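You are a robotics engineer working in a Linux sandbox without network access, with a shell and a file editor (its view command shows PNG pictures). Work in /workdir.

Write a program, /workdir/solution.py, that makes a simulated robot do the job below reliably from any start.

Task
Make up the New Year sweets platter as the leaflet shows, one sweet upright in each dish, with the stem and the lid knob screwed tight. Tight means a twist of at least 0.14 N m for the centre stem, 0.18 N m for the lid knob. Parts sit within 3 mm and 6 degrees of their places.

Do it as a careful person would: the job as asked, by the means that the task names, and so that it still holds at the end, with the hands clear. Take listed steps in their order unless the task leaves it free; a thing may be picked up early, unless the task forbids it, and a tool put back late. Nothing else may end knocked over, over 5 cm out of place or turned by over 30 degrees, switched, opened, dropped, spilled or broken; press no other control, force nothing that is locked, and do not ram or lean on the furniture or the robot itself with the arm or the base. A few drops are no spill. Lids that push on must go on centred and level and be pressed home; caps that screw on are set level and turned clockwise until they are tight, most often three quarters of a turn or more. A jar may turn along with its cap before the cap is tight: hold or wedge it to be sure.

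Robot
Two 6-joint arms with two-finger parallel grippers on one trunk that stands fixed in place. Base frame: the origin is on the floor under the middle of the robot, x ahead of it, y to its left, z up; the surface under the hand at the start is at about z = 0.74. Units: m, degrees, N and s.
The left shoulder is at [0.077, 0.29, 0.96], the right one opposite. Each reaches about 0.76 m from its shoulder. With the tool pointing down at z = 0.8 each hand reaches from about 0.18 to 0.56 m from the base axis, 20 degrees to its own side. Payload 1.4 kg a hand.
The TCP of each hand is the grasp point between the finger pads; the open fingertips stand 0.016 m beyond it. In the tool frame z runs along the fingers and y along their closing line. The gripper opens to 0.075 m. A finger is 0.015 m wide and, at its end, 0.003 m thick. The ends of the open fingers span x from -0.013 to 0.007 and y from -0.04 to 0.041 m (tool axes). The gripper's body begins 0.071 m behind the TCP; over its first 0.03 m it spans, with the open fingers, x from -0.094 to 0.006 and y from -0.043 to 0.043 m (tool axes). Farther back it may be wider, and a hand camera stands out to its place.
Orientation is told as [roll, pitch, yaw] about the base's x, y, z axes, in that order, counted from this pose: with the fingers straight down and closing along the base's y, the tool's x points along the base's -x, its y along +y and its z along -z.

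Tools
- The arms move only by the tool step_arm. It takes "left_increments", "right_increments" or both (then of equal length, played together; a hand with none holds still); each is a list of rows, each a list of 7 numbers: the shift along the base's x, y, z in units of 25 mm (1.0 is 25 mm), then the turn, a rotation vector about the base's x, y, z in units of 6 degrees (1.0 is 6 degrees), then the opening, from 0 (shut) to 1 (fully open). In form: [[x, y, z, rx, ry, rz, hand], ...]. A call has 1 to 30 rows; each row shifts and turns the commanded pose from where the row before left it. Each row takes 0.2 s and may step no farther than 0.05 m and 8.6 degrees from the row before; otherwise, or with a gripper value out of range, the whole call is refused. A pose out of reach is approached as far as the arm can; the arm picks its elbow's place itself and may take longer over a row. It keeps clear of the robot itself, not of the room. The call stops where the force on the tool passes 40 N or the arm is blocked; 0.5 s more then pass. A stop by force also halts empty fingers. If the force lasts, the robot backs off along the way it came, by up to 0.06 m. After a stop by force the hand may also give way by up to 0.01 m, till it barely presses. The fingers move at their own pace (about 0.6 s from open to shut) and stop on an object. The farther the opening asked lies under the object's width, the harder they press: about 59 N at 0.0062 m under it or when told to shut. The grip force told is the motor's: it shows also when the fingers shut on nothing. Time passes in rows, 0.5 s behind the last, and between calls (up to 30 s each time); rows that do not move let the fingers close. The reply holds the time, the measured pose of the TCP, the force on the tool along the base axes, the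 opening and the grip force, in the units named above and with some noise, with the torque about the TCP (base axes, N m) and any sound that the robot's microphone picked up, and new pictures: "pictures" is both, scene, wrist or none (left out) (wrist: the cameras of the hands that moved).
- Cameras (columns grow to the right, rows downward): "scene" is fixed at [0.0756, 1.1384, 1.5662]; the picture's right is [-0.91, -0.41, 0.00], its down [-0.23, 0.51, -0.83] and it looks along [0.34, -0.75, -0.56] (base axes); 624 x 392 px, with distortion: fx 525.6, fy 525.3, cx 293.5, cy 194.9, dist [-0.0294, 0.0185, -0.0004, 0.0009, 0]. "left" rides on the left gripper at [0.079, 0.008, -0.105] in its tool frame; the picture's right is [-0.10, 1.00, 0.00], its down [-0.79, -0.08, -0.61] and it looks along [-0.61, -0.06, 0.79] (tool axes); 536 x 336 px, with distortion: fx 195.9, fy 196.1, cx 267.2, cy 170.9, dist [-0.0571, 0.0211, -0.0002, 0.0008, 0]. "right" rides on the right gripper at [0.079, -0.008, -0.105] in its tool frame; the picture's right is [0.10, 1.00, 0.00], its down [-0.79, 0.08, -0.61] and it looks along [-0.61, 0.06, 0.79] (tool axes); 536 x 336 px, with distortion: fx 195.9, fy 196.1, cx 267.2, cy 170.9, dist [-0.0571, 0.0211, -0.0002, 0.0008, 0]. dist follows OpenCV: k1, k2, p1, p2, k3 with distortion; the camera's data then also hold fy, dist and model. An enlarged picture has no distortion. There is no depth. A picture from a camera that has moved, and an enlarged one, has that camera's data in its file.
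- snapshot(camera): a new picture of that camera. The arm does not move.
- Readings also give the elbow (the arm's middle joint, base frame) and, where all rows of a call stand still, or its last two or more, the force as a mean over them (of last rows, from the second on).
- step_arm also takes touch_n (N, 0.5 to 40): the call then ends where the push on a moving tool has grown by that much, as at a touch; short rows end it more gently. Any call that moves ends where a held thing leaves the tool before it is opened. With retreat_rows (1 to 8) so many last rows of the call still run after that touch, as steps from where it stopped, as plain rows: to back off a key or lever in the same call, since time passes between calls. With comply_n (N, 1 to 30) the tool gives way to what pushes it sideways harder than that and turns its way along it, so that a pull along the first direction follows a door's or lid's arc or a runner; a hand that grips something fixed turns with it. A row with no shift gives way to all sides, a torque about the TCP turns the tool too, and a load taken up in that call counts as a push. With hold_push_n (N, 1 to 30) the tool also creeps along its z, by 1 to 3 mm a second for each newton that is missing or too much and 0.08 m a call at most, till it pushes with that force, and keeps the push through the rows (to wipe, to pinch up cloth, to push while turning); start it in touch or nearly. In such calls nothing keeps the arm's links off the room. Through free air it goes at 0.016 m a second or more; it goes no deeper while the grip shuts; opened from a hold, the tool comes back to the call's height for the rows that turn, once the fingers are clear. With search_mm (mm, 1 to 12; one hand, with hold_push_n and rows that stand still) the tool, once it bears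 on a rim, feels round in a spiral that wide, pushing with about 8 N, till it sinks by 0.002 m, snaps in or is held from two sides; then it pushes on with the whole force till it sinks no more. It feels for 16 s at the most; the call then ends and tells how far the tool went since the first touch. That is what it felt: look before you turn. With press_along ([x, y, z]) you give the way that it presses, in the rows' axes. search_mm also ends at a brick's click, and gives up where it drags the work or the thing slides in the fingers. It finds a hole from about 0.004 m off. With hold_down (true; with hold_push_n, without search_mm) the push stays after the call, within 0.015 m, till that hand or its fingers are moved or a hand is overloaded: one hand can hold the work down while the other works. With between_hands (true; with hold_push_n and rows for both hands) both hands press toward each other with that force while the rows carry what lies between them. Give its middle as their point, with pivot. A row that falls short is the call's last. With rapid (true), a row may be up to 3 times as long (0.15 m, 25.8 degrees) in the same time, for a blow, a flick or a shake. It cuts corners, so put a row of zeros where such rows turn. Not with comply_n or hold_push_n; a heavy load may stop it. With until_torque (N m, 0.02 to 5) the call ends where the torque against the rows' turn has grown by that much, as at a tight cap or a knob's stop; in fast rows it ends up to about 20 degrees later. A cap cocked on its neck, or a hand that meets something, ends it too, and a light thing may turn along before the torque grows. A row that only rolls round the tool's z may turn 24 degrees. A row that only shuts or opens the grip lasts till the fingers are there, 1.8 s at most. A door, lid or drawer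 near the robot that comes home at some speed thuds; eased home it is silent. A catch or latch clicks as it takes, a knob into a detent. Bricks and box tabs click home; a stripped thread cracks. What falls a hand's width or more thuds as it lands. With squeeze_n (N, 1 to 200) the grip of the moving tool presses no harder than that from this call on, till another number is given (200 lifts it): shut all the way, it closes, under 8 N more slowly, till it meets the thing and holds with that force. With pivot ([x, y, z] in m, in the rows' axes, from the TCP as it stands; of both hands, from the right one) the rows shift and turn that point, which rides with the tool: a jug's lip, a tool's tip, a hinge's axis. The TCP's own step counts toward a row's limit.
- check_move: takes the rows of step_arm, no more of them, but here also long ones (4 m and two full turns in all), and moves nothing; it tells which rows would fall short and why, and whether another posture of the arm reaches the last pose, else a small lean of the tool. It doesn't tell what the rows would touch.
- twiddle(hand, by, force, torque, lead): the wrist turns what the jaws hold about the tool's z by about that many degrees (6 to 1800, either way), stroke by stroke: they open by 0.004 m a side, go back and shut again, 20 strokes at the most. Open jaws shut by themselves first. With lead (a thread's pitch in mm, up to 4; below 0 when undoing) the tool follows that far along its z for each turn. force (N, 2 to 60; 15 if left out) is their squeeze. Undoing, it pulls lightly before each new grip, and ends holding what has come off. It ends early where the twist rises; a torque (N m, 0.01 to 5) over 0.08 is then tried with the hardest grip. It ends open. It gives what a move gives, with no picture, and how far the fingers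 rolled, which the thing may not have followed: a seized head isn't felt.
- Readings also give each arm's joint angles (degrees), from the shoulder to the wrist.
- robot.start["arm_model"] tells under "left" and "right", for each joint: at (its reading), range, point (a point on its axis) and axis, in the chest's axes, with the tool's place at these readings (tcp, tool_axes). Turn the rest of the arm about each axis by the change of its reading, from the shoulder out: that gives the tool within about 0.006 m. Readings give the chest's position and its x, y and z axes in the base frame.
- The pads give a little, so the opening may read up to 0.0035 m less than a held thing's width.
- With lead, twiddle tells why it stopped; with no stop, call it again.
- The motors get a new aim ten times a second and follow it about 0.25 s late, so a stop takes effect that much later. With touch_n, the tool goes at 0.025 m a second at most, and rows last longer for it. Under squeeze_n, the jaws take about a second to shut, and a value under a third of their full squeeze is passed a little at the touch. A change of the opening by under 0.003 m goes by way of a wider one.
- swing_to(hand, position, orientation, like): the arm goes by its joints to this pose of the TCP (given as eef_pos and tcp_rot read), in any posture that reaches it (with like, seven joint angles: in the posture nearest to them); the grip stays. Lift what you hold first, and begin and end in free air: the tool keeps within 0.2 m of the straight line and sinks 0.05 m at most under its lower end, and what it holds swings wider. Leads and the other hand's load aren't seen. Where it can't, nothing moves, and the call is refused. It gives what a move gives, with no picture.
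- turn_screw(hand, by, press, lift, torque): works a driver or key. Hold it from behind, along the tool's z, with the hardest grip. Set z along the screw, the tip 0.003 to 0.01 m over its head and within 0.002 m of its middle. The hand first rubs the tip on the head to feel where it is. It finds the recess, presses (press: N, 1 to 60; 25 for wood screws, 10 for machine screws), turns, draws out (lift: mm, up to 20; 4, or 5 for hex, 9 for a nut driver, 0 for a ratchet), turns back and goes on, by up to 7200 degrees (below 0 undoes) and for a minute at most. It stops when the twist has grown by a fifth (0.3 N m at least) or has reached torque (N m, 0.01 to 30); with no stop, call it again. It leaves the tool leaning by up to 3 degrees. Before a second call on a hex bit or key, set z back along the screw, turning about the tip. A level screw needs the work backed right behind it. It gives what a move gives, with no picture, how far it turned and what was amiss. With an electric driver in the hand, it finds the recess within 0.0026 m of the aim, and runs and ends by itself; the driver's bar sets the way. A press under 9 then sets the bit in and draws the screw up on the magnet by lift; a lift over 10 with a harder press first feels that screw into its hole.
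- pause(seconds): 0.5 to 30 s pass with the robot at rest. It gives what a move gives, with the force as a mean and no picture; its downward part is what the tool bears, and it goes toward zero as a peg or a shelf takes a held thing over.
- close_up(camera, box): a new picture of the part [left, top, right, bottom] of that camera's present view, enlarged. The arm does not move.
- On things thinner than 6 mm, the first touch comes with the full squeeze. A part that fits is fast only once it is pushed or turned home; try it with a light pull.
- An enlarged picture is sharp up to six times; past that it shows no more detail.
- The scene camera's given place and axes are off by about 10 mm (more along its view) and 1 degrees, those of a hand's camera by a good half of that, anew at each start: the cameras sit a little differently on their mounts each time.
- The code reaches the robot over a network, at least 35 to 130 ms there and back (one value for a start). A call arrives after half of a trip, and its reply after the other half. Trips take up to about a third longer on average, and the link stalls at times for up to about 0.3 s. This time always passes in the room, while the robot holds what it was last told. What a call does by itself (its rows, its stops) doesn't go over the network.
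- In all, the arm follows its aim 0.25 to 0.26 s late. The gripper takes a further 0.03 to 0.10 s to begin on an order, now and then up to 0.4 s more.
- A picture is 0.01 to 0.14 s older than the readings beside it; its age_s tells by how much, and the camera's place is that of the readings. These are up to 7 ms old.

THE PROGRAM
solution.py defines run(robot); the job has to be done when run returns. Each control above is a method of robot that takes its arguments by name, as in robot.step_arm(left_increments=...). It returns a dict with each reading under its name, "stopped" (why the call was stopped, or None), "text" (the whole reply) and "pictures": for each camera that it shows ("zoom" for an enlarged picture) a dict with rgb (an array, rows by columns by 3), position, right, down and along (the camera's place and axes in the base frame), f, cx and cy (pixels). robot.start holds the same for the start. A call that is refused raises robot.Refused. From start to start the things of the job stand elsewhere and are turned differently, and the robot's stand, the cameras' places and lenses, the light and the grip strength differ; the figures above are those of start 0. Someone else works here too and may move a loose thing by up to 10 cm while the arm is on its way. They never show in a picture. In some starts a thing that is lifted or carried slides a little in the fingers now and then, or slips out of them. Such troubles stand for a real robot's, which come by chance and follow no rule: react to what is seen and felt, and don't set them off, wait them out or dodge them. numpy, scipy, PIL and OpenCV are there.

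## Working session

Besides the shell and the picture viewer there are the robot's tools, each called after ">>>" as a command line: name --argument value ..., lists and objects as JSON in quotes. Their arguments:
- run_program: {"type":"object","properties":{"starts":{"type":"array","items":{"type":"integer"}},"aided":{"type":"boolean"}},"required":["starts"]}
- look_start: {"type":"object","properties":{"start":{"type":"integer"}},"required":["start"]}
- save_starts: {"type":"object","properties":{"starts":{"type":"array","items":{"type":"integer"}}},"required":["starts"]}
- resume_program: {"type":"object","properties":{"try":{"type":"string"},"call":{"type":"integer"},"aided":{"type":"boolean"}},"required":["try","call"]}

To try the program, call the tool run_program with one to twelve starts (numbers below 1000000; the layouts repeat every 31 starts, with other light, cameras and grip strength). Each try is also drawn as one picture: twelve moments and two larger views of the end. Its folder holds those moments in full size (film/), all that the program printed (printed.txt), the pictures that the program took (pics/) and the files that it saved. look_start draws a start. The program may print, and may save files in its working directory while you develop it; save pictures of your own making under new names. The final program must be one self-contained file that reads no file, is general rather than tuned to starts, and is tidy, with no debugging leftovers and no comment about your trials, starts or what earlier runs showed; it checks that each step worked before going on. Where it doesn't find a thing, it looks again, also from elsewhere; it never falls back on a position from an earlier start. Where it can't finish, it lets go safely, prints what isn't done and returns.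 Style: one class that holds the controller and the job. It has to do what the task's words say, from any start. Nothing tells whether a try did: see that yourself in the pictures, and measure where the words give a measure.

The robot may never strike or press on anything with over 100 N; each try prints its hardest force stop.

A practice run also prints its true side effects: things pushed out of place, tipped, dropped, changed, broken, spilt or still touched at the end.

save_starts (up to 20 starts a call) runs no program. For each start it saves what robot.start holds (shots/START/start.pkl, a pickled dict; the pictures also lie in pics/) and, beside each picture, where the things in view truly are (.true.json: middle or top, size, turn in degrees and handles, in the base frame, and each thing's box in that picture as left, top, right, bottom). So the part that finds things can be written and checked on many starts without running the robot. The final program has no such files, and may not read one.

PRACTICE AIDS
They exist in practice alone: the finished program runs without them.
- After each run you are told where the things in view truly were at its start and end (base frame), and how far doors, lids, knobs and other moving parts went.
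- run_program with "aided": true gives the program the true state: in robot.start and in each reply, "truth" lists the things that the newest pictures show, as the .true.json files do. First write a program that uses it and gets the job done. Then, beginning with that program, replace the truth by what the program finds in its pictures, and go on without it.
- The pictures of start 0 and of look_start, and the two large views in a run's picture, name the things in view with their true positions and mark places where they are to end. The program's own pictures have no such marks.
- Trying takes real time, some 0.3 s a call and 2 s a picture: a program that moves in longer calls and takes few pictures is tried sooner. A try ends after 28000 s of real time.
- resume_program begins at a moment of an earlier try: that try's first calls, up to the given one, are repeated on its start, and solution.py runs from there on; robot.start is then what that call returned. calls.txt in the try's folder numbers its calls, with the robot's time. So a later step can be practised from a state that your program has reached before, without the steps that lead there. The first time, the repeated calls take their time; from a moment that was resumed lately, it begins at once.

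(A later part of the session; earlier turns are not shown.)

>>> save_starts --starts '[242,243,245,246,250,255]'

```text
shots/242: start.pkl, pics/000_scene.true.json, pics/000_right.true.json, pics/000_left.true.json
shots/243: start.pkl, pics/000_scene.true.json, pics/000_right.true.json, pics/000_left.true.json
shots/245: start.pkl, pics/000_scene.true.json, pics/000_right.true.json, pics/000_left.true.json
shots/246: start.pkl, pics/000_scene.true.json, pics/000_right.true.json, pics/000_left.true.json
shots/250: start.pkl, pics/000_scene.true.json, pics/000_right.true.json, pics/000_left.true.json
shots/255: start.pkl, pics/000_scene.true.json, pics/000_right.true.json, pics/000_left.true.json
```

```bash
cd /workdir && python3 -c "
import pickle,numpy as np
for n in (242,243,245,246,250,255):
    s=pickle.load(open(f'shots/{n}/start.pkl','rb'));print(n,s['left_eef_pos'],int(abs(s['left_eef_pos'][0])*1e4+.5)%3)
"
```

```text
242 [0.2745, 0.4465, 1.0103] 0
243 [0.2818, 0.4365, 0.9985] 1
245 [0.3134, 0.1151, 0.9914] 2
246 [0.3182, 0.5299, 0.9557] 2
250 [0.2359, 0.4913, 1.0203] 1
255 [0.3388, 0.2053, 0.9554] 1
```

>>> run_program --starts '[242,243,245,250]' --aided true

```text
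start 242: the program ran to its end; ended at 1733 s after 966 calls; force stops 0; side effects: none; picture: runs/029_start242/film.png
truly, at the start (base frame, m): round platter middle [0.547, -0.034, 0.752], turned -90.0 degrees; cream petal dish middle [0.418, 0.181, 0.752], turned 66.0 degrees; jelly cup middle [0.37, 0.063, 0.756], turned -85.0 degrees; green petal dish middle [0.438, 0.376, 0.752], turned -90.0 degrees; chocolate ingot middle [0.373, -0.026, 0.755], turned 124.0 degrees; cream petal dish middle [0.542, 0.207, 0.752], turned 84.0 degrees; jelly cup middle [0.365, -0.111, 0.756], turned -125.0 degrees; green petal dish middle [0.555, 0.339, 0.752], turned 79.0 degrees; chocolate ingot middle [0.576, -0.21, 0.755], turned -53.0 degrees; cream petal dish middle [0.649, 0.17, 0.752], turned 90.0 degrees; jelly cup middle [0.418, -0.317, 0.756], turned -62.0 degrees; green petal dish middle [0.779, 0.322, 0.752], turned 52.0 degrees; chocolate ingot middle [0.421, -0.414, 0.755], turned -68.0 degrees; platter lid middle [0.648, -0.465, 0.766], turned 99.0 degrees; centre stem middle [0.592, -0.28, 0.774], turned -65.0 degrees; lid knob middle [0.478, -0.214, 0.753], turned -87.0 degrees
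truly, at the end (base frame, m): round platter middle [0.442, 0.006, 0.752], turned -93.0 degrees; cream petal dish middle [0.411, 0.066, 0.758], turned 27.0 degrees; jelly cup middle [0.515, 0.003, 0.766], turned -57.0 degrees; green petal dish middle [0.375, 0.009, 0.758], turned 87.0 degrees; chocolate ingot middle [0.475, -0.059, 0.765], turned 27.0 degrees; cream petal dish middle [0.404, -0.05, 0.758], turned 147.0 degrees; jelly cup middle [0.402, -0.056, 0.766], turned -126.0 degrees; green petal dish middle [0.478, 0.062, 0.758], turned -32.0 degrees; chocolate ingot middle [0.48, 0.065, 0.765], turned 147.0 degrees; cream petal dish middle [0.51, 0.001, 0.758], turned -94.0 degrees; jelly cup middle [0.409, 0.069, 0.766], turned -51.0 degrees; green petal dish middle [0.471, -0.054, 0.758], turned -153.0 degrees; chocolate ingot middle [0.37, 0.008, 0.765], turned 87.0 degrees; platter lid middle [0.648, -0.465, 0.766], turned 99.0 degrees; centre stem middle [0.442, 0.006, 0.79], turned 38.0 degrees; lid knob middle [0.478, -0.214, 0.753], turned -87.0 degrees
Trying again: stopped in row 10 (left hand): the held thing left the tool; the commanded pose is now the measured one.
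Trying again: a cream dish turned out not to be in place.
Trying again: the green dish has slipped in the fingers.
Trying again: a jelly cup turned out not to be in place.
Trying again: the chocolate ingot doesn't sit in its place.

start 243: the program ran to its end; ended at 1443 s after 791 calls; force stops 0; side effects: none; picture: runs/029_start243/film.png
truly, at the start (base frame, m): round platter middle [0.554, -0.025, 0.752], turned -88.0 degrees; cream petal dish middle [0.4, 0.201, 0.752], turned 26.0 degrees; jelly cup middle [0.381, 0.038, 0.756], turned -129.0 degrees; green petal dish middle [0.411, 0.4, 0.752], turned -92.0 degrees; chocolate ingot middle [0.363, -0.056, 0.755], turned -68.0 degrees; cream petal dish middle [0.55, 0.191, 0.752], turned 96.0 degrees; jelly cup middle [0.377, -0.272, 0.756], turned -14.0 degrees; green petal dish middle [0.526, 0.315, 0.752], turned -90.0 degrees; chocolate ingot middle [0.563, -0.209, 0.755], turned 108.0 degrees; cream petal dish middle [0.655, 0.175, 0.752], turned 90.0 degrees; jelly cup middle [0.654, -0.194, 0.756], turned 146.0 degrees; green petal dish middle [0.688, 0.301, 0.752], turned -1.0 degrees; chocolate ingot middle [0.417, -0.412, 0.755], turned 157.0 degrees; platter lid middle [0.61, -0.465, 0.766], turned 108.0 degrees; centre stem middle [0.413, -0.198, 0.774], turned 48.0 degrees; lid knob middle [0.502, -0.26, 0.753], turned -107.0 degrees
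truly, at the end (base frame, m): round platter middle [0.444, 0.023, 0.752], turned -90.0 degrees; cream petal dish middle [0.511, 0.023, 0.758], turned -90.0 degrees; jelly cup middle [0.516, 0.023, 0.766], turned -54.0 degrees; green petal dish middle [0.477, 0.081, 0.758], turned -30.0 degrees; chocolate ingot middle [0.373, 0.022, 0.765], turned -91.0 degrees; cream petal dish middle [0.41, 0.08, 0.758], turned 30.0 degrees; jelly cup middle [0.408, 0.087, 0.766], turned -14.0 degrees; green petal dish middle [0.378, 0.023, 0.758], turned 90.0 degrees; chocolate ingot middle [0.48, -0.039, 0.765], turned -150.0 degrees; cream petal dish middle [0.41, -0.035, 0.758], turned 150.0 degrees; jelly cup middle [0.408, -0.038, 0.766], turned -26.0 degrees; green petal dish middle [0.478, -0.033, 0.758], turned -150.0 degrees; chocolate ingot middle [0.482, 0.084, 0.765], turned -30.0 degrees; platter lid middle [0.61, -0.465, 0.766], turned 108.0 degrees; centre stem middle [0.444, 0.023, 0.79], turned 138.0 degrees; lid knob middle [0.502, -0.26, 0.753], turned -107.0 degrees
Trying again: a cream dish turned out not to be in place.
Trying again: a jelly cup turned out not to be in place.
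Trying again: the chocolate ingot doesn't sit in its place.
Trying again: the chocolate ingot doesn't sit in its place.
Trying again: a chocolate ingot turned out not to be in place.

start 245: the program ran to its end; ended at 1856 s after 1009 calls; force stops 0; side effects: none; picture: runs/029_start245/film.png
truly, at the start (base frame, m): round platter middle [0.502, -0.007, 0.752], turned -87.0 degrees; cream petal dish middle [0.368, 0.213, 0.752], turned -115.0 degrees; jelly cup middle [0.304, 0.091, 0.756], turned -92.0 degrees; green petal dish middle [0.42, 0.519, 0.752], turned -99.0 degrees; chocolate ingot middle [0.325, 0.01, 0.755], turned -167.0 degrees; cream petal dish middle [0.494, 0.197, 0.752], turned 94.0 degrees; jelly cup middle [0.331, -0.067, 0.756], turned -15.0 degrees; green petal dish middle [0.415, 0.364, 0.752], turned -113.0 degrees; chocolate ingot middle [0.309, -0.192, 0.755], turned -81.0 degrees; cream petal dish middle [0.605, 0.225, 0.752], turned 90.0 degrees; jelly cup middle [0.345, -0.405, 0.756], turned -113.0 degrees; green petal dish middle [0.71, 0.363, 0.752], turned -77.0 degrees; chocolate ingot middle [0.351, -0.299, 0.755], turned 60.0 degrees; platter lid middle [0.537, -0.344, 0.766], turned -88.0 degrees; centre stem middle [0.458, -0.172, 0.774], turned -68.0 degrees; lid knob middle [0.301, -0.513, 0.753], turned 119.0 degrees
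truly, at the end (base frame, m): round platter middle [0.434, 0.011, 0.752], turned -89.0 degrees; cream petal dish middle [0.501, 0.013, 0.758], turned -88.0 degrees; jelly cup middle [0.508, 0.013, 0.766], turned -54.0 degrees; green petal dish middle [0.368, 0.009, 0.758], turned 91.0 degrees; chocolate ingot middle [0.474, -0.049, 0.765], turned -150.0 degrees; cream petal dish middle [0.4, 0.068, 0.758], turned 31.0 degrees; jelly cup middle [0.398, 0.073, 0.766], turned -93.0 degrees; green petal dish middle [0.466, 0.07, 0.758], turned -29.0 degrees; chocolate ingot middle [0.363, 0.009, 0.765], turned -89.0 degrees; cream petal dish middle [0.403, -0.046, 0.758], turned 151.0 degrees; jelly cup middle [0.402, -0.052, 0.766], turned -129.0 degrees; green petal dish middle [0.469, -0.046, 0.758], turned -147.0 degrees; chocolate ingot middle [0.47, 0.073, 0.765], turned 154.0 degrees; platter lid middle [0.537, -0.344, 0.766], turned -88.0 degrees; centre stem middle [0.434, 0.011, 0.79], turned 28.0 degrees; lid knob middle [0.301, -0.513, 0.753], turned 119.0 degrees
Trying again: the cream dish has been moved.
Trying again: the green dish has slipped in the fingers.
Trying again: the green dish doesn't go in.
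Trying again: a jelly cup turned out not to be in place.
Trying again: the jelly cup doesn't sit in its place.
Trying again: the chocolate ingot is not between the fingers.
Trying again: a chocolate ingot turned out not to be in place.
Trying again: the chocolate ingot doesn't sit in its place.

start 250: the program ran to its end; ended at 1354 s after 727 calls; force stops 0; side effects: none; picture: runs/029_start250/film.png
truly, at the start (base frame, m): round platter middle [0.504, 0.12, 0.752], turned -86.0 degrees; cream petal dish middle [0.346, 0.355, 0.752], turned 99.0 degrees; jelly cup middle [0.305, 0.204, 0.756], turned 103.0 degrees; green petal dish middle [0.347, 0.597, 0.752], turned 79.0 degrees; chocolate ingot middle [0.31, 0.105, 0.755], turned -63.0 degrees; cream petal dish middle [0.5, 0.343, 0.752], turned 94.0 degrees; jelly cup middle [0.398, -0.121, 0.756], turned -20.0 degrees; green petal dish middle [0.506, 0.511, 0.752], turned -89.0 degrees; chocolate ingot middle [0.592, -0.08, 0.755], turned 4.0 degrees; cream petal dish middle [0.605, 0.325, 0.752], turned 90.0 degrees; jelly cup middle [0.335, -0.043, 0.756], turned -4.0 degrees; green petal dish middle [0.673, 0.53, 0.752], turned 175.0 degrees; chocolate ingot middle [0.474, -0.211, 0.755], turned -54.0 degrees; platter lid middle [0.666, -0.258, 0.766], turned -4.0 degrees; centre stem middle [0.345, -0.203, 0.774], turned -84.0 degrees; lid knob middle [0.405, -0.323, 0.753], turned 162.0 degrees
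truly, at the end (base frame, m): round platter middle [0.428, 0.043, 0.752], turned -88.0 degrees; cream petal dish middle [0.494, 0.045, 0.758], turned -88.0 degrees; jelly cup middle [0.5, 0.044, 0.766], turned 43.0 degrees; green petal dish middle [0.459, 0.102, 0.758], turned -29.0 degrees; chocolate ingot middle [0.464, 0.106, 0.765], turned -28.0 degrees; cream petal dish middle [0.392, 0.1, 0.758], turned 32.0 degrees; jelly cup middle [0.389, 0.104, 0.766], turned 90.0 degrees; green petal dish middle [0.463, -0.013, 0.758], turned -149.0 degrees; chocolate ingot middle [0.467, -0.017, 0.765], turned 33.0 degrees; cream petal dish middle [0.397, -0.016, 0.758], turned 152.0 degrees; jelly cup middle [0.392, -0.021, 0.766], turned -18.0 degrees; green petal dish middle [0.361, 0.042, 0.758], turned 92.0 degrees; chocolate ingot middle [0.356, 0.041, 0.765], turned 91.0 degrees; platter lid middle [0.666, -0.258, 0.766], turned -4.0 degrees; centre stem middle [0.428, 0.043, 0.79], turned 9.0 degrees; lid knob middle [0.405, -0.323, 0.753], turned 162.0 degrees
Trying again: a cream dish turned out not to be in place.
Trying again: a jelly cup turned out not to be in place.
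Trying again: a chocolate ingot turned out not to be in place.
```

```bash
cd /workdir; for s in 242 243; do echo == $s; grep -E "REVIEW|PRINT|VERDICT|check_seat" runs/029_start$s/out.txt | sed 's/  */ /g' | cut -c1-200; done
```

```text
== 242
 0 0.0 PRINT mode 0 {'jelly': 0, 'ingot': 2, 'cream': 2, 'green': 1}
 224 407.8 check_seat -> stem [0. 0. 0.]
 238 439.7 PRINT Trying again: stopped in row 10 (left hand): the held thing left the tool; the commanded pose is now the measured one.
 298 538.9 check_seat -> cream [-0.2 1.2 0. ]
 329 586.4 check_seat -> cream [-1.4 0.6 0. ]
 347 623.0 PRINT INJECT cream -1 left cream#4 [555.0 190.0 0.0 y-80] to [523.2 4.1 6.0 y-3] seat strain 1.31 tilt 20 lean 0>0 at [-6. 30.]
 381 688.5 REVIEW took 31 s
 381 688.5 REVIEW cream n=3 pooled [ 2.1 -10.1 9.4 -1.3 -0.7 -4.9] true [ 1.6 -10.5] z 9.0 yaw -5.0 tilt 1 each [[1.9, -9.9], [2.7, -10.1], [2.1, -10.0]]
 381 688.5 REVIEW cream n=4 pooled [-0.1 1.1 0. -0.1 0. -0.3] true [-0.8 0.7] z 0.0 yaw 0.0 tilt 0 each [[-0.2, 1.3], [-0.1, 1.1], [-0.4, 1.0], [-0.2, 0.7]]
 381 688.5 REVIEW cream n=4 pooled [-1.4 0.6 0.3 -0.2 0. -0.2] true [-1.8 -0.2] z 0.0 yaw 0.0 tilt 0 each [[-1.6, 1.5], [-1.5, 0.7], [-1.8, 0.6], [-1.4, 0.5]]
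 381 688.5 PRINT Trying again: a cream dish turned out not to be in place.
 436 785.8 check_seat -> cream [ 0.6 -0.2 0. ]
 454 817.0 REVIEW took 31 s
 454 817.0 REVIEW cream n=4 pooled [ 1. -0.6 0.3 -0.1 0.1 -1.1] true [ 1.6 -0.5] z 0.0 yaw -1.0 tilt 0 each [[1.2, -0.5], [1.3, -0.7], [0.9, -0.7], [1.5, 0.1]]
 454 817.0 REVIEW cream n=4 pooled [-0.3 1.2 0.1 -0.1 0.1 -0.3] true [-0.8 0.7] z 0.0 yaw 0.0 tilt 0 each [[-0.3, 1.4], [-0.4, 1.1], [-0.8, 0.8], [-0.4, 1.0]]
 454 817.0 REVIEW cream n=4 pooled [-1.6 0.6 0.4 -0.2 0. -0.2] true [-1.8 -0.2] z 0.0 yaw 0.0 tilt 0 each [[-1.9, 1.5], [-1.6, 0.8], [-2.1, 0.6], [-1.4, 0.6]]
 489 877.9 check_seat -> green [0.5 0. 0. ]
 501 905.0 PRINT INJECT green slip [-0.0171 0.0139 0. ]
 508 915.7 PRINT Trying again: the green dish has slipped in the fingers.
 544 974.1 REVIEW took 36 s
 544 974.1 REVIEW cream n=4 pooled [ 1.1 -0.7 0.1 -0.2 0.2 -1.2] true [ 1.6 -0.5] z 0.0 yaw -1.0 tilt 0 each [[1.4, -0.8], [1.3, -0.9], [1.3, -0.8], [1.4, -0.2]]
 544 974.1 REVIEW green n=4 pooled [ 0.4 0.2 -0. -0.1 0.1 0.6] true [-0.2 0.2] z 0.0 yaw 1.0 tilt 0 each [[0.5, 0.2], [0.7, 0.1], [0.3, 0.1], [1.0, 1.7]]
 544 974.1 REVIEW cream n=4 pooled [-0.2 1.1 0. -0.2 0.2 -0.4] true [-0.8 0.7] z 0.0 yaw 0.0 tilt 0 each [[-0.2, 1.3], [-0.1, 1.2], [-0.5, 0.9], [-0.3, 1.2]]
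 544 974.1 REVIEW cream n=4 pooled [-1.6 0.6 0.2 -0.2 0.1 -0.3] true [-1.8 -0.2] z 0.0 yaw 0.0 tilt 0 each [[-1.8, 1.4], [-1.6, 0.8], [-2.0, 0.6], [-1.4, 0.7]]
 584 1036.3 check_seat -> green [-0.5 -0.3 0. ]
 677 1217.2 check_seat -> green [0.5 0.3 0. ]
 695 1248.8 REVIEW took 32 s
 695 1248.8 REVIEW cream n=4 pooled [ 1.1 -0.6 0.1 -0.1 0.2 -1.1] true [ 1.6 -1.5] z 0.0 yaw -1.0 tilt 0 each [[1.1, -0.4], [1.3, -0.7], [1.2, -0.7], [1.5, -0.0]]
 695 1248.8 REVIEW green n=4 pooled [ 0.3 0.3 -0. -0.1 0.1 0.7] true [-0.2 0.2] z 0.0 yaw 1.0 tilt 0 each [[0.4, 0.4], [0.4, 0.2], [0.3, 0.3], [0.9, 1.9]]
 695 1248.8 REVIEW cream n=4 pooled [-0.3 1.1 0. -0.1 0.2 -0.3] true [-0.8 0.7] z 0.0 yaw 0.0 tilt 0 each [[-0.3, 1.2], [-0.4, 1.0], [-0.5, 1.0], [-0.4, 1.1]]
 695 1248.8 REVIEW green n=4 pooled [-0.4 -0.3 0.2 -0.1 0.3 -0.5] true [-0.6 -0.5] z 0.0 yaw 0.0 tilt 0 each [[-0.6, -0.4], [-0.2, -0.4], [-0.3, -0.2], [-0.4, -0.2]]
 695 1248.8 REVIEW cream n=4 pooled [-1.6 0.7 0.2 -0.1 0.1 -0.3] true [-1.8 -0.2] z 0.0 yaw 0.0 tilt 0 each [[-1.8, 1.2], [-1.5, 0.8], [-1.8, 0.7], [-1.3, 0.6]]
 695 1248.8 REVIEW green n=3 pooled [-0.7 -0.4 0.2 -0.1 0.1 0.4] true [-1.2 -0.7] z 0.0 yaw 0.0 tilt 0 each [[-0.4, -1.2], [-0.4, -0.5], [-0.6, -0.4]]
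 695 1248.8 PRINT INJECT jelly [-0.003 0.0013 0. ]
 721 1296.4 check_seat -> jelly [-0.5 0.7 0. ]
 745 1345.7 check_seat -> jelly [ 0.2 -1.1 0. ]
 766 1381.4 check_seat -> jelly [-0.7 -0.8 0. ]
 784 1412.3 REVIEW took 31 s
 784 1412.3 REVIEW cream n=4 pooled [ 1.1 -0.6 0.1 -0. 0.1 -1.1] true [ 1.6 -1.5] z 0.0 yaw -1.0 tilt 0 each [[1.5, -0.6], [1.4, -0.2], [1.2, -0.6], [1.3, -0.7]]
 784 1412.3 REVIEW jelly n=4 pooled [-3.5 1.9 -0.2 -0. -0. -0. ] true [-3.9 1.8] z 0.0 yaw 0.0 tilt 0 each [[-3.6, 1.9], [-3.6, 1.9], [-3.4, 2.0], [-3.6, 1.8]]
 784 1412.3 REVIEW green n=4 pooled [0.3 0.3 0. 0.1 0.2 0.7] true [-0.2 0.2] z 0.0 yaw 1.0 tilt 0 each [[0.5, 0.3], [0.9, 1.7], [0.3, 0.4], [1.1, 0.3]]
 784 1412.3 REVIEW cream n=4 pooled [-0.3 1.1 0.1 -0.1 0.1 -0.3] true [-0.8 0.7] z 0.0 yaw 0.0 tilt 0 each [[-0.3, 1.0], [-0.4, 1.0], [-0.3, 1.2], [-0.2, 1.1]]
 784 1412.3 REVIEW jelly n=4 pooled [ 0.1 -1. -0. 0. -0. -0. ] true [-0.3 -1.2] z 0.0 yaw 0.0 tilt 0 each [[-0.1, -1.1], [0.0, -1.2], [0.1, -0.9], [0.1, -1.1]]
 784 1412.3 REVIEW green n=4 pooled [-0.4 -0.4 0.1 -0.1 0.3 -0.5] true [-0.6 -0.5] z 0.0 yaw 0.0 tilt 0 each [[-0.4, -0.3], [-0.4, -0.2], [-0.6, -0.5], [-0.2, -0.4]]
 784 1412.3 REVIEW cream n=4 pooled [-1.5 0.7 0.2 -0. 0. -0.2] true [-1.8 -0.2] z 0.0 yaw 0.0 tilt 0 each [[-1.5, 0.6], [-1.4, 0.7], [-1.8, 1.1], [-1.3, 0.7]]
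 784 1412.3 REVIEW jelly n=4 pooled [-0.7 -0.8 0.1 -0. -0. 0. ] true [-0.8 -1.6] z 0.0 yaw 0.0 tilt 0 each [[-0.7, -0.7], [-0.6, -1.0], [-0.9, -0.8], [-0.7, -0.8]]
 784 1412.3 REVIEW green n=3 pooled [-0.8 -0.3 0.1 -0.1 0.1 0.4] true [-1.2 -0.7] z 0.0 yaw 0.0 tilt 0 each [[-0.5, -0.4], [-0.4, -1.5], [-0.1, -0.6]]
 784 1412.3 PRINT Trying again: a jelly cup turned out not to be in place.
 814 1460.7 check_seat -> jelly [0.2 1.6 0. ]
 832 1492.1 REVIEW took 31 s
 832 1492.1 REVIEW cream n=4 pooled [ 1.1 -0.6 0.1 -0. 0.1 -1. ] true [ 1.6 -1.5] z 0.0 yaw -1.0 tilt 0 each [[1.2, -0.6], [1.5, -0.8], [1.3, -0.7], [1.6, 0.0]]
 832 1492.1 REVIEW jelly n=4 pooled [ 0.6 1.4 -0.2 -0. 0. 0.1] true [1.1 0.8] z 0.0 yaw 0.0 tilt 0 each [[0.4, 1.7], [0.4, 1.4], [0.8, 1.4], [0.3, 1.3]]
 832 1492.1 REVIEW green n=4 pooled [ 0.3 0.3 -0. 0.1 0.1 0.7] true [-0.2 0.2] z 0.0 yaw 1.0 tilt 0 each [[0.3, 0.4], [1.1, 0.3], [0.4, 0.3], [1.0, 2.0]]
 832 1492.1 REVIEW cream n=4 pooled [-0.2 1.1 -0. -0.1 0.1 -0.2] true [-0.8 0.7] z 0.0 yaw 0.0 tilt 0 each [[-0.2, 1.1], [-0.3, 1.0], [-0.5, 1.0], [-0.3, 1.3]]
 832 1492.1 REVIEW jelly n=4 pooled [ 0.2 -1. -0.2 0. 0. 0. ] true [-0.3 -1.2] z 0.0 yaw 0.0 tilt 0 each [[0.1, -0.7], [0.1, -1.2], [-0.2, -1.0], [-0.0, -1.4]]
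 832 1492.1 REVIEW green n=4 pooled [-0.4 -0.4 0.1 -0.2 0.3 -0.5] true [-0.6 -0.5] z 0.0 yaw 0.0 tilt 0 each [[-0.6, -0.8], [-0.2, -0.4], [-0.5, -0.3], [-0.4, -0.1]]
 832 1492.1 REVIEW cream n=4 pooled [-1.6 0.7 0.2 -0.1 0.1 -0.2] true [-1.8 -0.2] z 0.0 yaw 0.0 tilt 0 each [[-1.8, 1.0], [-1.4, 0.7], [-1.8, 0.6], [-1.3, 0.7]]
 832 1492.1 REVIEW jelly n=4 pooled [-0.7 -0.9 0.2 -0. -0. 0. ] true [-0.8 -1.6] z 0.0 yaw 0.0 tilt 0 each [[-0.9, -1.0], [-0.8, -0.8], [-0.6, -0.9], [-0.6, -0.9]]
 832 1492.1 REVIEW green n=3 pooled [-0.7 -0.4 0.1 -0.1 0.1 0.4] true [-1.2 -0.7] z 0.0 yaw 0.0 tilt 0 each [[-0.6, -0.9], [-0.3, -0.6], [-0.6, -0.5]]
 854 1534.4 check_seat -> ingot [ 0.1 -1.6 0. ]
 877 1569.6 check_seat -> ingot [ 0.1 -0.4 0. ]
 895 1608.7 PRINT INJECT ingot [-0.0022 -0.0024 0. ]
 916 1651.4 PRINT Trying again: the chocolate ingot doesn't sit in its place.
 942 1690.2 check_seat -> ingot [-0.5 -0.5 0. ]
 960 1720.1 REVIEW took 30 s
 960 1720.1 REVIEW cream n=4 pooled [ 1.1 -0.6 0. 0. 0.2 -1. ] true [ 1.6 -1.5] z 0.0 yaw -1.0 tilt 0 each [[1.3, -0.6], [1.7, -0.7], [1.1, -0.7], [1.5, -0.1]]
 960 1720.1 REVIEW jelly n=4 pooled [ 0.6 1.4 -0.2 -0. 0. 0.1] true [1.1 0.8] z 0.0 yaw 0.0 tilt 0 each [[0.4, 1.7], [0.2, 1.4], [0.7, 1.4], [0.4, 1.3]]
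 960 1720.1 REVIEW green n=4 pooled [0.3 0.3 0. 0.1 0.2 0.7] true [-0.2 0.2] z 0.0 yaw 1.0 tilt 0 each [[0.3, 0.4], [0.6, 0.2], [0.3, 0.3], [0.9, 1.8]]
 960 1720.1 REVIEW ingot n=4 pooled [-0.7 -0.3 0.1 0. -0. -1.3] true [-1.2 -1.4] z 0.0 yaw 0.0 tilt 0 each [[-0.4, -0.2], [-0.3, -0.1], [-1.6, -0.7], [-1.2, -1.1]]
 960 1720.1 REVIEW cream n=4 pooled [-0.3 1.1 0.1 -0.1 0.2 -0.3] true [-0.8 0.7] z 0.0 yaw 0.0 tilt 0 each [[-0.3, 1.1], [-0.4, 1.0], [-0.5, 1.0], [-0.4, 1.2]]
 960 1720.1 REVIEW jelly n=4 pooled [ 0.2 -1. -0. 0. -0. -0.1] true [-0.3 -1.2] z 0.0 yaw 0.0 tilt 0 each [[0.2, -0.9], [0.2, -1.2], [-0.2, -1.0], [-0.0, -1.3]]
 960 1720.1 REVIEW green n=4 pooled [-0.4 -0.4 0.2 -0.2 0.3 -0.5] true [-0.6 -0.5] z 0.0 yaw 0.0 tilt 0 each [[-0.6, -0.5], [-0.2, -0.4], [-0.4, -0.2], [-0.4, -0.2]]
 960 1720.1 REVIEW ingot n=4 pooled [ 0.2 -1.4 0.3 0.1 -0. 0.7] true [-0.1 -1.8] z 0.0 yaw 0.0 tilt 0 each [[0.3, -1.1], [1.1, -1.8], [0.2, -1.2], [-0.2, -1.4]]
 960 1720.1 REVIEW cream n=4 pooled [-1.6 0.7 0.2 -0.1 0.1 -0.2] true [-1.8 -0.2] z 0.0 yaw 0.0 tilt 0 each [[-1.8, 0.9], [-1.4, 0.7], [-1.7, 0.6], [-1.3, 0.6]]
 960 1720.1 REVIEW jelly n=4 pooled [-0.7 -0.9 0.1 -0. -0. 0.1] true [-0.8 -1.6] z 0.0 yaw 0.0 tilt 0 each [[-0.9, -1.0], [-0.8, -0.7], [-0.7, -0.8], [-0.5, -1.0]]
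 960 1720.1 REVIEW green n=3 pooled [-0.8 -0.4 0.1 -0.1 0.1 0.4] true [-1.2 -0.7] z 0.0 yaw 0.0 tilt 0 each [[-0.5, -1.3], [-0.2, -0.6], [-0.6, -0.5]]
 960 1720.1 REVIEW ingot n=4 pooled [-0.1 0.1 1.2 -0. -0.1 1.3] true [ 0.3 -0.8] z 0.0 yaw -0.0 tilt 0 each [[0.3, -0.8], [-0.1, -0.1], [-0.1, -0.3], [0.9, 0.9]]
 966 1732.7 VERDICT 3 bad: st 0.0 BAD z4 y0 t0, li 514.1 BAD z-16 y0 t0, kn 222.9 BAD z-68 y0 t0, cr 2.2, je 1.3, gr 0.3, in 1.8, cr 1.1, je 1.2, gr 0.8, in 1.8, cr 1.8, je 1.8, gr 1.4, in 0.9
== 243
 0 0.0 PRINT mode 1 {'jelly': 2, 'ingot': 2, 'cream': 2}
 130 261.8 check_seat -> stem [0. 0. 0.]
 161 317.7 check_seat -> cream [-1.1 -0.1 0. ]
 200 380.9 check_seat -> cream [-1.4 -0.1 0. ]
 217 416.9 PRINT INJECT cream -1 left cream#4 [390.0 220.0 0.0 y-160] to [414.8 -35.5 6.0 y-120] seat strain 0.26 tilt 20 lean 0>0 at [41. -6.]
 233 448.6 PRINT review skipped
 264 500.6 check_seat -> green [-1. 0.9 0. ]
 300 562.2 check_seat -> green [-0.9 0.4 0. ]
 349 671.3 check_seat -> green [0.5 1.4 0. ]
 367 703.2 REVIEW took 32 s
 367 703.2 REVIEW cream n=4 pooled [-0.9 0.2 0.2 -0.1 0.1 0.6] true [0.5 0. ] z 0.0 yaw 0.0 tilt 0 each [[-1.0, 0.3], [-0.4, 0.1], [-0.5, 0.2], [-0.5, 0.7]]
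 367 703.2 REVIEW green n=4 pooled [-1.1 0.7 -0. -0.2 0.2 -0.3] true [-0.3 0.4] z 0.0 yaw 0.0 tilt 0 each [[-1.1, 0.7], [-0.7, 0.8], [-0.6, 0.9], [-0.9, 1.5]]
 367 703.2 REVIEW cream n=4 pooled [-1.4 -0.2 -0. -0.2 0.1 -0. ] true [-0.8 -0.6] z 0.0 yaw 0.0 tilt 0 each [[-1.5, -0.0], [-1.5, -0.1], [-1.3, -0.3], [-1.5, -0.3]]
 367 703.2 REVIEW green n=4 pooled [-0.7 0.3 0.1 -0.5 0.3 0.2] true [ 0.5 -0. ] z 0.0 yaw 0.0 tilt 0 each [[-0.8, 0.7], [-0.3, 0.1], [-0.8, 0.1], [-0.6, 0.5]]
 367 703.2 REVIEW cream n=4 pooled [-5.8 -3. 8.1 -7.3 4.6 -0.6] true [-4.7 -1.4] z 6.0 yaw -1.0 tilt 9 each [[-5.0, -12.2], [0.5, -4.9], [-6.1, -3.1], [-5.7, -3.1]]
 367 703.2 REVIEW green n=3 pooled [-0.4 1.5 0.5 -0.2 0.1 0.4] true [0.7 1.6] z 0.0 yaw 0.0 tilt 0 each [[-0.0, 0.7], [0.4, 1.1], [0.6, 1.4]]
 367 703.2 PRINT Trying again: a cream dish turned out not to be in place.
 412 776.2 check_seat -> cream [-1.4 -0.9 0. ]
 430 806.9 REVIEW took 31 s
 430 806.9 REVIEW cream n=4 pooled [-0.6 0.3 0. -0. 0.1 0.6] true [0.5 0. ] z 0.0 yaw 0.0 tilt 0 each [[-0.7, 0.3], [-0.8, 0.2], [-0.7, 0.5], [-0.5, 0.2]]
 430 806.9 REVIEW green n=4 pooled [-1. 0.9 -0.1 0.1 0.1 -0.2] true [-0.3 0.4] z 0.0 yaw 0.0 tilt 0 each [[-0.8, 0.9], [-0.9, 1.2], [-1.0, 1.1], [-0.8, 0.8]]
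 430 806.9 REVIEW cream n=4 pooled [-1.5 -0.1 0.1 -0.2 0.1 -0.1] true [-0.8 -0.6] z 0.0 yaw 0.0 tilt 0 each [[-1.6, -0.4], [-1.6, -0.5], [-1.5, 0.0], [-1.4, -0.1]]
 430 806.9 REVIEW green n=3 pooled [-0.6 0.4 0.1 -0.1 -0. 0.2] true [ 0.5 -0. ] z 0.0 yaw 0.0 tilt 0 each [[-0.7, 0.4], [-0.6, 0.6], [-0.3, 0.1]]
 430 806.9 REVIEW cream n=4 pooled [-1.5 -0.8 0.2 -0.1 -0. 0. ] true [-0.7 -0.4] z 0.0 yaw 0.0 tilt 0 each [[-1.6, -0.8], [-1.5, -1.2], [-1.7, -0.3], [-1.5, -0.7]]
 430 806.9 REVIEW green n=3 pooled [-0.1 1.4 0.2 -0.1 0. 0.4] true [0.7 1.6] z 0.0 yaw 0.0 tilt 0 each [[0.2, 1.5], [0.4, 0.3], [0.2, 1.2]]
 461 858.1 check_seat -> jelly [-0.9 -0.1 0. ]
 487 905.8 check_seat -> jelly [-0.9 1.4 0. ]
 503 940.7 PRINT INJECT jelly [ 0.0029 -0.0016 0. ]
 526 978.1 check_seat -> jelly [-1.1 0.1 0. ]
 544 1009.0 REVIEW took 31 s
 544 1009.0 REVIEW cream n=4 pooled [-0.6 0.2 0.1 -0. 0. 0.6] true [0.5 0. ] z 0.0 yaw 0.0 tilt 0 each [[-0.8, 0.2], [-0.7, 0.3], [-0.6, 0.4], [-0.4, 0.1]]
 544 1009.0 REVIEW jelly n=4 pooled [-1. -0.1 0.1 -0. -0. -0.1] true [0. 0.] z 0.0 yaw 0.0 tilt 0 each [[-0.8, -0.1], [-1.1, 0.0], [-0.9, 0.0], [-1.0, -0.2]]
 544 1009.0 REVIEW green n=4 pooled [-1. 0.8 0.1 0.1 0. -0.2] true [-0.3 0.4] z 0.0 yaw 0.0 tilt 0 each [[-0.6, 1.0], [-0.9, 1.4], [-0.9, 1.0], [-0.1, 0.9]]
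 544 1009.0 REVIEW cream n=4 pooled [-1.5 -0.2 0.2 -0.1 0.1 -0. ] true [-0.8 -0.6] z 0.0 yaw 0.0 tilt 0 each [[-1.6, -0.4], [-1.6, -0.4], [-1.5, 0.1], [-1.5, -0.2]]
 544 1009.0 REVIEW jelly n=4 pooled [-1. 1.5 0.2 0. -0. 0.1] true [-0. 1.6] z 0.0 yaw 0.0 tilt 0 each [[-1.1, 1.5], [-1.1, 1.6], [-1.1, 1.6], [-0.9, 1.6]]
 544 1009.0 REVIEW green n=4 pooled [-0.7 0.4 0.1 -0.2 0.1 0.2] true [ 0.5 -0. ] z 0.0 yaw 0.0 tilt 0 each [[-0.7, 0.3], [-0.7, 0.5], [-0.7, 0.6], [-0.2, 0.1]]
 544 1009.0 REVIEW cream n=4 pooled [-1.5 -0.8 0.2 -0.1 -0.1 0. ] true [-0.7 -0.4] z 0.0 yaw 0.0 tilt 0 each [[-1.6, -0.9], [-1.5, -1.1], [-1.6, -0.3], [-1.4, -0.7]]
 544 1009.0 REVIEW jelly n=4 pooled [ 1.6 -1.3 0.3 -0. -0. -0. ] true [ 2. -1.6] z 0.0 yaw 0.0 tilt 0 each [[1.8, -1.2], [1.6, -1.5], [1.6, -1.6], [1.7, -1.3]]
 544 1009.0 REVIEW green n=3 pooled [-0. 1.4 0.2 -0.1 -0.1 0.5] true [0.7 1.6] z 0.0 yaw 0.0 tilt 0 each [[0.4, 1.4], [0.5, 0.2], [0.5, 1.1]]
 544 1009.0 PRINT Trying again: a jelly cup turned out not to be in place.
 573 1061.3 check_seat -> jelly [-0.6 0.9 0. ]
 591 1092.7 REVIEW took 31 s
 591 1092.7 REVIEW cream n=4 pooled [-0.6 0.2 0.1 -0.1 0. 0.6] true [0.5 0. ] z 0.0 yaw 0.0 tilt 0 each [[-0.7, 0.2], [-0.7, 0.2], [-0.5, 0.3], [-0.6, 0.1]]
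 591 1092.7 REVIEW jelly n=4 pooled [-1. -0. 0.1 0. -0. -0. ] true [0. 0.] z 0.0 yaw 0.0 tilt 0 each [[-0.9, -0.0], [-1.1, 0.0], [-1.0, 0.1], [-0.8, -0.1]]
 591 1092.7 REVIEW green n=4 pooled [-1. 0.8 0.1 -0.1 0.1 -0.3] true [-0.3 0.4] z 0.0 yaw 0.0 tilt 0 each [[-0.7, 1.0], [-0.9, 1.3], [-0.9, 0.9], [-0.5, 0.9]]
 591 1092.7 REVIEW cream n=4 pooled [-1.4 -0.1 0.2 -0.1 0. -0. ] true [-0.8 -0.6] z 0.0 yaw 0.0 tilt 0 each [[-1.6, -0.4], [-1.6, -0.4], [-1.5, -0.1], [-1.4, -0.1]]
 591 1092.7 REVIEW jelly n=4 pooled [-1. 1.6 0.2 0. -0. 0.1] true [-0. 1.6] z 0.0 yaw 0.0 tilt 0 each [[-1.1, 1.5], [-1.1, 1.6], [-1.1, 1.7], [-1.0, 1.6]]
 591 1092.7 REVIEW green n=4 pooled [-0.7 0.4 0.1 -0.2 0.2 0.2] true [ 0.5 -0. ] z 0.0 yaw 0.0 tilt 0 each [[-0.8, 0.2], [-0.7, 0.5], [-0.7, 0.6], [-0.3, 0.1]]
 591 1092.7 REVIEW cream n=4 pooled [-1.5 -0.8 0.2 -0.1 -0.1 0. ] true [-0.7 -0.4] z 0.0 yaw 0.0 tilt 0 each [[-1.6, -0.8], [-1.4, -1.0], [-1.6, -0.2], [-1.5, -0.7]]
 591 1092.7 REVIEW jelly n=4 pooled [-0.4 1. 0.2 -0. -0. -0.1] true [-0. 1.4] z 0.0 yaw 0.0 tilt 0 each [[-0.3, 1.1], [-0.5, 0.9], [-0.4, 1.0], [-0.4, 1.0]]
 591 1092.7 REVIEW green n=3 pooled [ 0. 1.4 0.1 -0.1 -0. 0.5] true [0.7 1.6] z 0.0 yaw 0.0 tilt 0 each [[0.3, 1.4], [0.3, 0.9], [0.4, 1.1]]
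 617 1140.0 PRINT Trying again: the chocolate ingot doesn't sit in its place.
 644 1188.3 check_seat -> ingot [ 0.8 -1.2 0. ]
 667 1229.9 PRINT Trying again: the chocolate ingot doesn't sit in its place.
 692 1268.3 check_seat -> ingot [-0.1 -0.8 0. ]
 692 1268.3 PRINT INJECT ingot [-0.0033 -0.0001 0. ]
 726 1324.8 check_seat -> ingot [-1.2 0.8 0. ]
 744 1356.4 REVIEW took 32 s
 744 1356.4 REVIEW cream n=4 pooled [-0.6 0.2 -0. 0. 0.2 0.6] true [0.5 0. ] z 0.0 yaw 0.0 tilt 0 each [[-0.9, 0.2], [-0.7, 0.2], [-0.7, 0.5], [-0.5, 0.1]]
 744 1356.4 REVIEW jelly n=4 pooled [-1. -0.1 -0.1 -0. 0. -0. ] true [0. 0.] z 0.0 yaw 0.0 tilt 0 each [[-1.0, -0.2], [-1.2, -0.1], [-1.0, 0.1], [-1.0, -0.2]]
 744 1356.4 REVIEW green n=4 pooled [-1. 0.8 0.1 0. 0.1 -0.3] true [-0.3 0.4] z 0.0 yaw 0.0 tilt 0 each [[-0.6, 1.0], [-0.8, 1.4], [-0.9, 0.8], [-0.6, 0.8]]
 744 1356.4 REVIEW ingot n=4 pooled [ 1.1 -1.2 1.1 0.1 -0.1 -0.3] true [ 2. -1.4] z 0.0 yaw 0.0 tilt 0 each [[1.6, -1.1], [1.2, -0.8], [1.8, -1.4], [1.5, -1.0]]
 744 1356.4 REVIEW cream n=4 pooled [-1.5 -0.1 0.2 -0. 0.1 -0. ] true [-0.8 -0.6] z 0.0 yaw 0.0 tilt 0 each [[-1.6, -0.4], [-1.6, -0.4], [-1.5, -0.0], [-1.4, -0.1]]
 744 1356.4 REVIEW jelly n=4 pooled [-1. 1.5 0.2 0. -0. 0.1] true [-0. 1.6] z 0.0 yaw 0.0 tilt 0 each [[-1.1, 1.6], [-1.0, 1.7], [-1.0, 1.6], [-0.9, 1.5]]
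 744 1356.4 REVIEW green n=4 pooled [-0.6 0.4 0.2 -0.2 0.2 0.2] true [ 0.5 -0. ] z 0.0 yaw 0.0 tilt 0 each [[-0.8, 0.2], [-0.6, 0.4], [-0.6, 0.7], [-0.2, 0.1]]
 744 1356.4 REVIEW ingot n=4 pooled [-0.2 -0.7 0.3 0.1 -0. -0.3] true [ 1. -1.] z 0.0 yaw -1.0 tilt 0 each [[0.3, -0.5], [-0.6, -0.6], [-0.1, -0.6], [-0.0, -1.0]]
 744 1356.4 REVIEW cream n=4 pooled [-1.5 -0.8 0.2 -0. -0.1 0. ] true [-0.7 -0.4] z 0.0 yaw 0.0 tilt 0 each [[-1.6, -0.8], [-1.4, -1.1], [-1.6, -0.3], [-1.5, -0.7]]
 744 1356.4 REVIEW jelly n=4 pooled [-0.4 1.1 0.2 -0. -0. -0.1] true [-0. 1.4] z 0.0 yaw 0.0 tilt 0 each [[-0.3, 1.1], [-0.5, 1.0], [-0.5, 1.1], [-0.5, 1.1]]
 744 1356.4 REVIEW green n=3 pooled [-0.1 1.4 0.1 -0. -0. 0.5] true [0.7 1.6] z 0.0 yaw 0.0 tilt 0 each [[0.2, 1.4], [0.5, 0.2], [0.3, 1.2]]
 744 1356.4 REVIEW ingot n=4 pooled [-4. 1.2 0.8 -0. -0.2 -2. ] true [-3. 1.4] z 0.0 yaw -3.0 tilt 0 each [[-3.9, 1.3], [-3.6, 1.1], [-3.8, 0.5], [-3.8, 1.1]]
 744 1356.4 PRINT Trying again: a chocolate ingot turned out not to be in place.
 767 1398.8 check_seat -> ingot [-0.9 -0.4 0. ]
 785 1431.5 REVIEW took 33 s
 785 1431.5 REVIEW cream n=4 pooled [-0.7 0.2 -0. -0. 0.1 0.6] true [0.5 0. ] z 0.0 yaw 0.0 tilt 0 each [[-0.8, 0.2], [-0.7, 0.3], [-0.7, 0.4], [-0.5, 0.1]]
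 785 1431.5 REVIEW jelly n=4 pooled [-1. -0.1 -0.1 -0. 0. -0.1] true [0. 0.] z 0.0 yaw 0.0 tilt 0 each [[-1.1, -0.2], [-1.2, -0.1], [-1.0, 0.1], [-1.0, -0.2]]
 785 1431.5 REVIEW green n=4 pooled [-1. 0.8 0. -0.1 0.1 -0.3] true [-0.3 0.4] z 0.0 yaw 0.0 tilt 0 each [[-0.8, 0.9], [-0.8, 1.5], [-0.9, 0.7], [-0.7, 0.8]]
 785 1431.5 REVIEW ingot n=4 pooled [ 1.2 -1.2 1. 0.1 -0.1 -0.2] true [ 2. -1.4] z 0.0 yaw 0.0 tilt 0 each [[1.4, -1.2], [1.6, -0.4], [1.7, -1.4], [1.6, -1.1]]
 785 1431.5 REVIEW cream n=4 pooled [-1.5 -0.2 0.1 -0.1 0.1 -0. ] true [-0.8 -0.6] z 0.0 yaw 0.0 tilt 0 each [[-1.6, -0.4], [-1.6, -0.3], [-1.4, -0.1], [-1.4, -0.1]]
 785 1431.5 REVIEW jelly n=4 pooled [-1. 1.6 0.1 0. -0. 0.1] true [-0. 1.6] z 0.0 yaw 0.0 tilt 0 each [[-1.1, 1.6], [-1.0, 1.5], [-1.1, 1.6], [-0.9, 1.6]]
 785 1431.5 REVIEW green n=4 pooled [-0.6 0.4 0.2 -0.2 0.2 0.3] true [ 0.5 -0. ] z 0.0 yaw 0.0 tilt 0 each [[-0.8, 0.2], [-0.6, 0.5], [-0.6, 0.5], [-0.2, 0.1]]
 785 1431.5 REVIEW ingot n=4 pooled [-0.1 -0.7 -0. 0. -0. -0.2] true [ 1. -1.] z 0.0 yaw -1.0 tilt 0 each [[0.2, -0.4], [-0.6, -1.0], [-0.1, -0.5], [0.1, -1.0]]
 785 1431.5 REVIEW cream n=4 pooled [-1.5 -0.8 0.1 -0.1 -0. 0. ] true [-0.7 -0.4] z 0.0 yaw 0.0 tilt 0 each [[-1.6, -0.8], [-1.4, -1.0], [-1.6, -0.4], [-1.4, -0.7]]
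 785 1431.5 REVIEW jelly n=4 pooled [-0.4 1.1 0.1 -0. -0. -0. ] true [-0. 1.4] z 0.0 yaw 0.0 tilt 0 each [[-0.3, 1.1], [-0.4, 1.0], [-0.5, 1.2], [-0.5, 1.1]]
 785 1431.5 REVIEW green n=3 pooled [-0. 1.4 0.1 -0. -0. 0.5] true [0.7 1.6] z 0.0 yaw 0.0 tilt 0 each [[0.3, 1.4], [0.4, 0.4], [0.3, 1.2]]
 785 1431.5 REVIEW ingot n=4 pooled [-0.4 -0.3 0.6 -0.1 -0.1 1.1] true [-0. 0.4] z 0.0 yaw -0.0 tilt 0 each [[-0.5, -0.3], [0.1, -0.0], [-0.5, -0.0], [-0.1, -0.5]]
 791 1442.6 VERDICT 3 bad: st 0.0 BAD z4 y0 t0, li 515.5 BAD z-16 y0 t0, kn 288.9 BAD z-68 y0 t0, cr 0.5, je 0.0, gr 0.5, in 2.4, cr 1.0, je 1.6, gr 0.5, in 1.4, cr 0.9, je 1.4, gr 1.8, in 0.4
```

```bash
cd /workdir && for s in 245 250; do echo == $s; grep -E "PRINT|VERDICT|REVIEW.*(n=[012] |unseen)" runs/029_start$s/out.txt | sed 's/  */ /g' | cut -c1-220; done; echo; awk '/INJECT green/,/REVIEW took/' runs/029_start245/out.txt | sed 's/  */ /g' | cut -c1-190 | head -40; grep -n "doesn't go in" runs/029_start245/out.txt
```

```text
== 245
 0 0.0 PRINT mode 2 {'jelly': 1, 'ingot': 2, 'green': 1}
 206 415.3 PRINT Trying again: the cream dish has been moved.
 311 598.4 PRINT INJECT green slip [ 0.0141 -0.0169 0. ]
 318 609.2 PRINT Trying again: the green dish has slipped in the fingers.
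 532 987.6 PRINT Trying again: the green dish doesn't go in.
 642 1204.4 PRINT INJECT jelly [-0.0023 -0.0023 0. ]
 713 1331.0 PRINT Trying again: a jelly cup turned out not to be in place.
 738 1375.7 PRINT Trying again: the jelly cup doesn't sit in its place.
 793 1474.0 PRINT Trying again: the chocolate ingot is not between the fingers.
 880 1636.8 PRINT INJECT ingot [ 0.0007 -0.0032 0. ]
 929 1720.7 PRINT Trying again: a chocolate ingot turned out not to be in place.
 958 1771.0 PRINT Trying again: the chocolate ingot doesn't sit in its place.
1009 1856.0 VERDICT 4 bad: st 0.0 BAD z4 y0 t0, li 369.6 BAD z-16 y0 t0, kn 12416.9 BAD z8179 y0 t0, cr 1.0, je 2.1, gr 0.9, in 1.5, cr 0.3, je 1.1, gr 1.0, in 1.2, cr 1.7, je 2.9, gr 0.7, in 3.4 BAD z0 y-1 t0
== 250
 0 0.0 PRINT mode 1 {'jelly': 0, 'ingot': 2, 'cream': 2}
 202 401.1 PRINT INJECT cream -1 left cream#3 [601.7 325.3 0.0 y-180] to [394.4 -15.6 6.0 y-118] seat strain 0.47 tilt 10 lean 0>0 at [41. -4.]
 219 438.0 PRINT review skipped
 364 699.2 PRINT Trying again: a cream dish turned out not to be in place.
 430 812.0 PRINT INJECT jelly [0.0023 0.0023 0. ]
 521 983.6 PRINT Trying again: a jelly cup turned out not to be in place.
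 630 1190.8 PRINT INJECT ingot [-0.0033 -0.0004 0. ]
 675 1264.2 PRINT Trying again: a chocolate ingot turned out not to be in place.
 727 1354.1 VERDICT 3 bad: st 0.0 BAD z4 y0 t0, li 383.7 BAD z-16 y0 t0, kn 366.7 BAD z-68 y0 t0, cr 0.6, je 1.5, gr 0.4, in 2.3, cr 1.0, je 0.8, gr 1.4, in 0.5, cr 0.4, je 2.2, gr 0.5, in 1.4

 311 598.4 PRINT INJECT green slip [ 0.0141 -0.0169 0. ]
 315 604.4 plunge -> miss [-0.1 -0.4 1.2] at z 86.8 F [1.5, -2.1, -1.8] M [-0.01, -0.03, 0.01] w 0.0299
 318 609.2 PRINT Trying again: the green dish has slipped in the fingers.
 318 609.2 recover 
 321 615.2 plunge -> miss [-0.5 -0.9 0.3] at z 116.0 F [1.0, -1.7, -1.3] M [-0.01, -0.04, -0.03] w 0.0120
 324 618.9 leads -> green [[356.0, 10.0, 761.0], [364.0, -27.0, 760.0]]
 336 632.9 attitude green views 3 match 0.98 [364.9 -0.7 23.3 y-176] err mm [-10.9 -1.6] z 19.3 yaw 0.6 tilt est 16.2 true 17
 336 632.9 examine -> green lost=False [364.9 -0.7 23.3 y-176] err mm [-10.9 -1.6] z 19.3 yaw 0.6 tilt est 16.2 true 17
 336 632.9 == advance green
 354 669.3 REVIEW took 36 s
320: 532  987.6  PRINT Trying again: the green dish doesn't go in.
```

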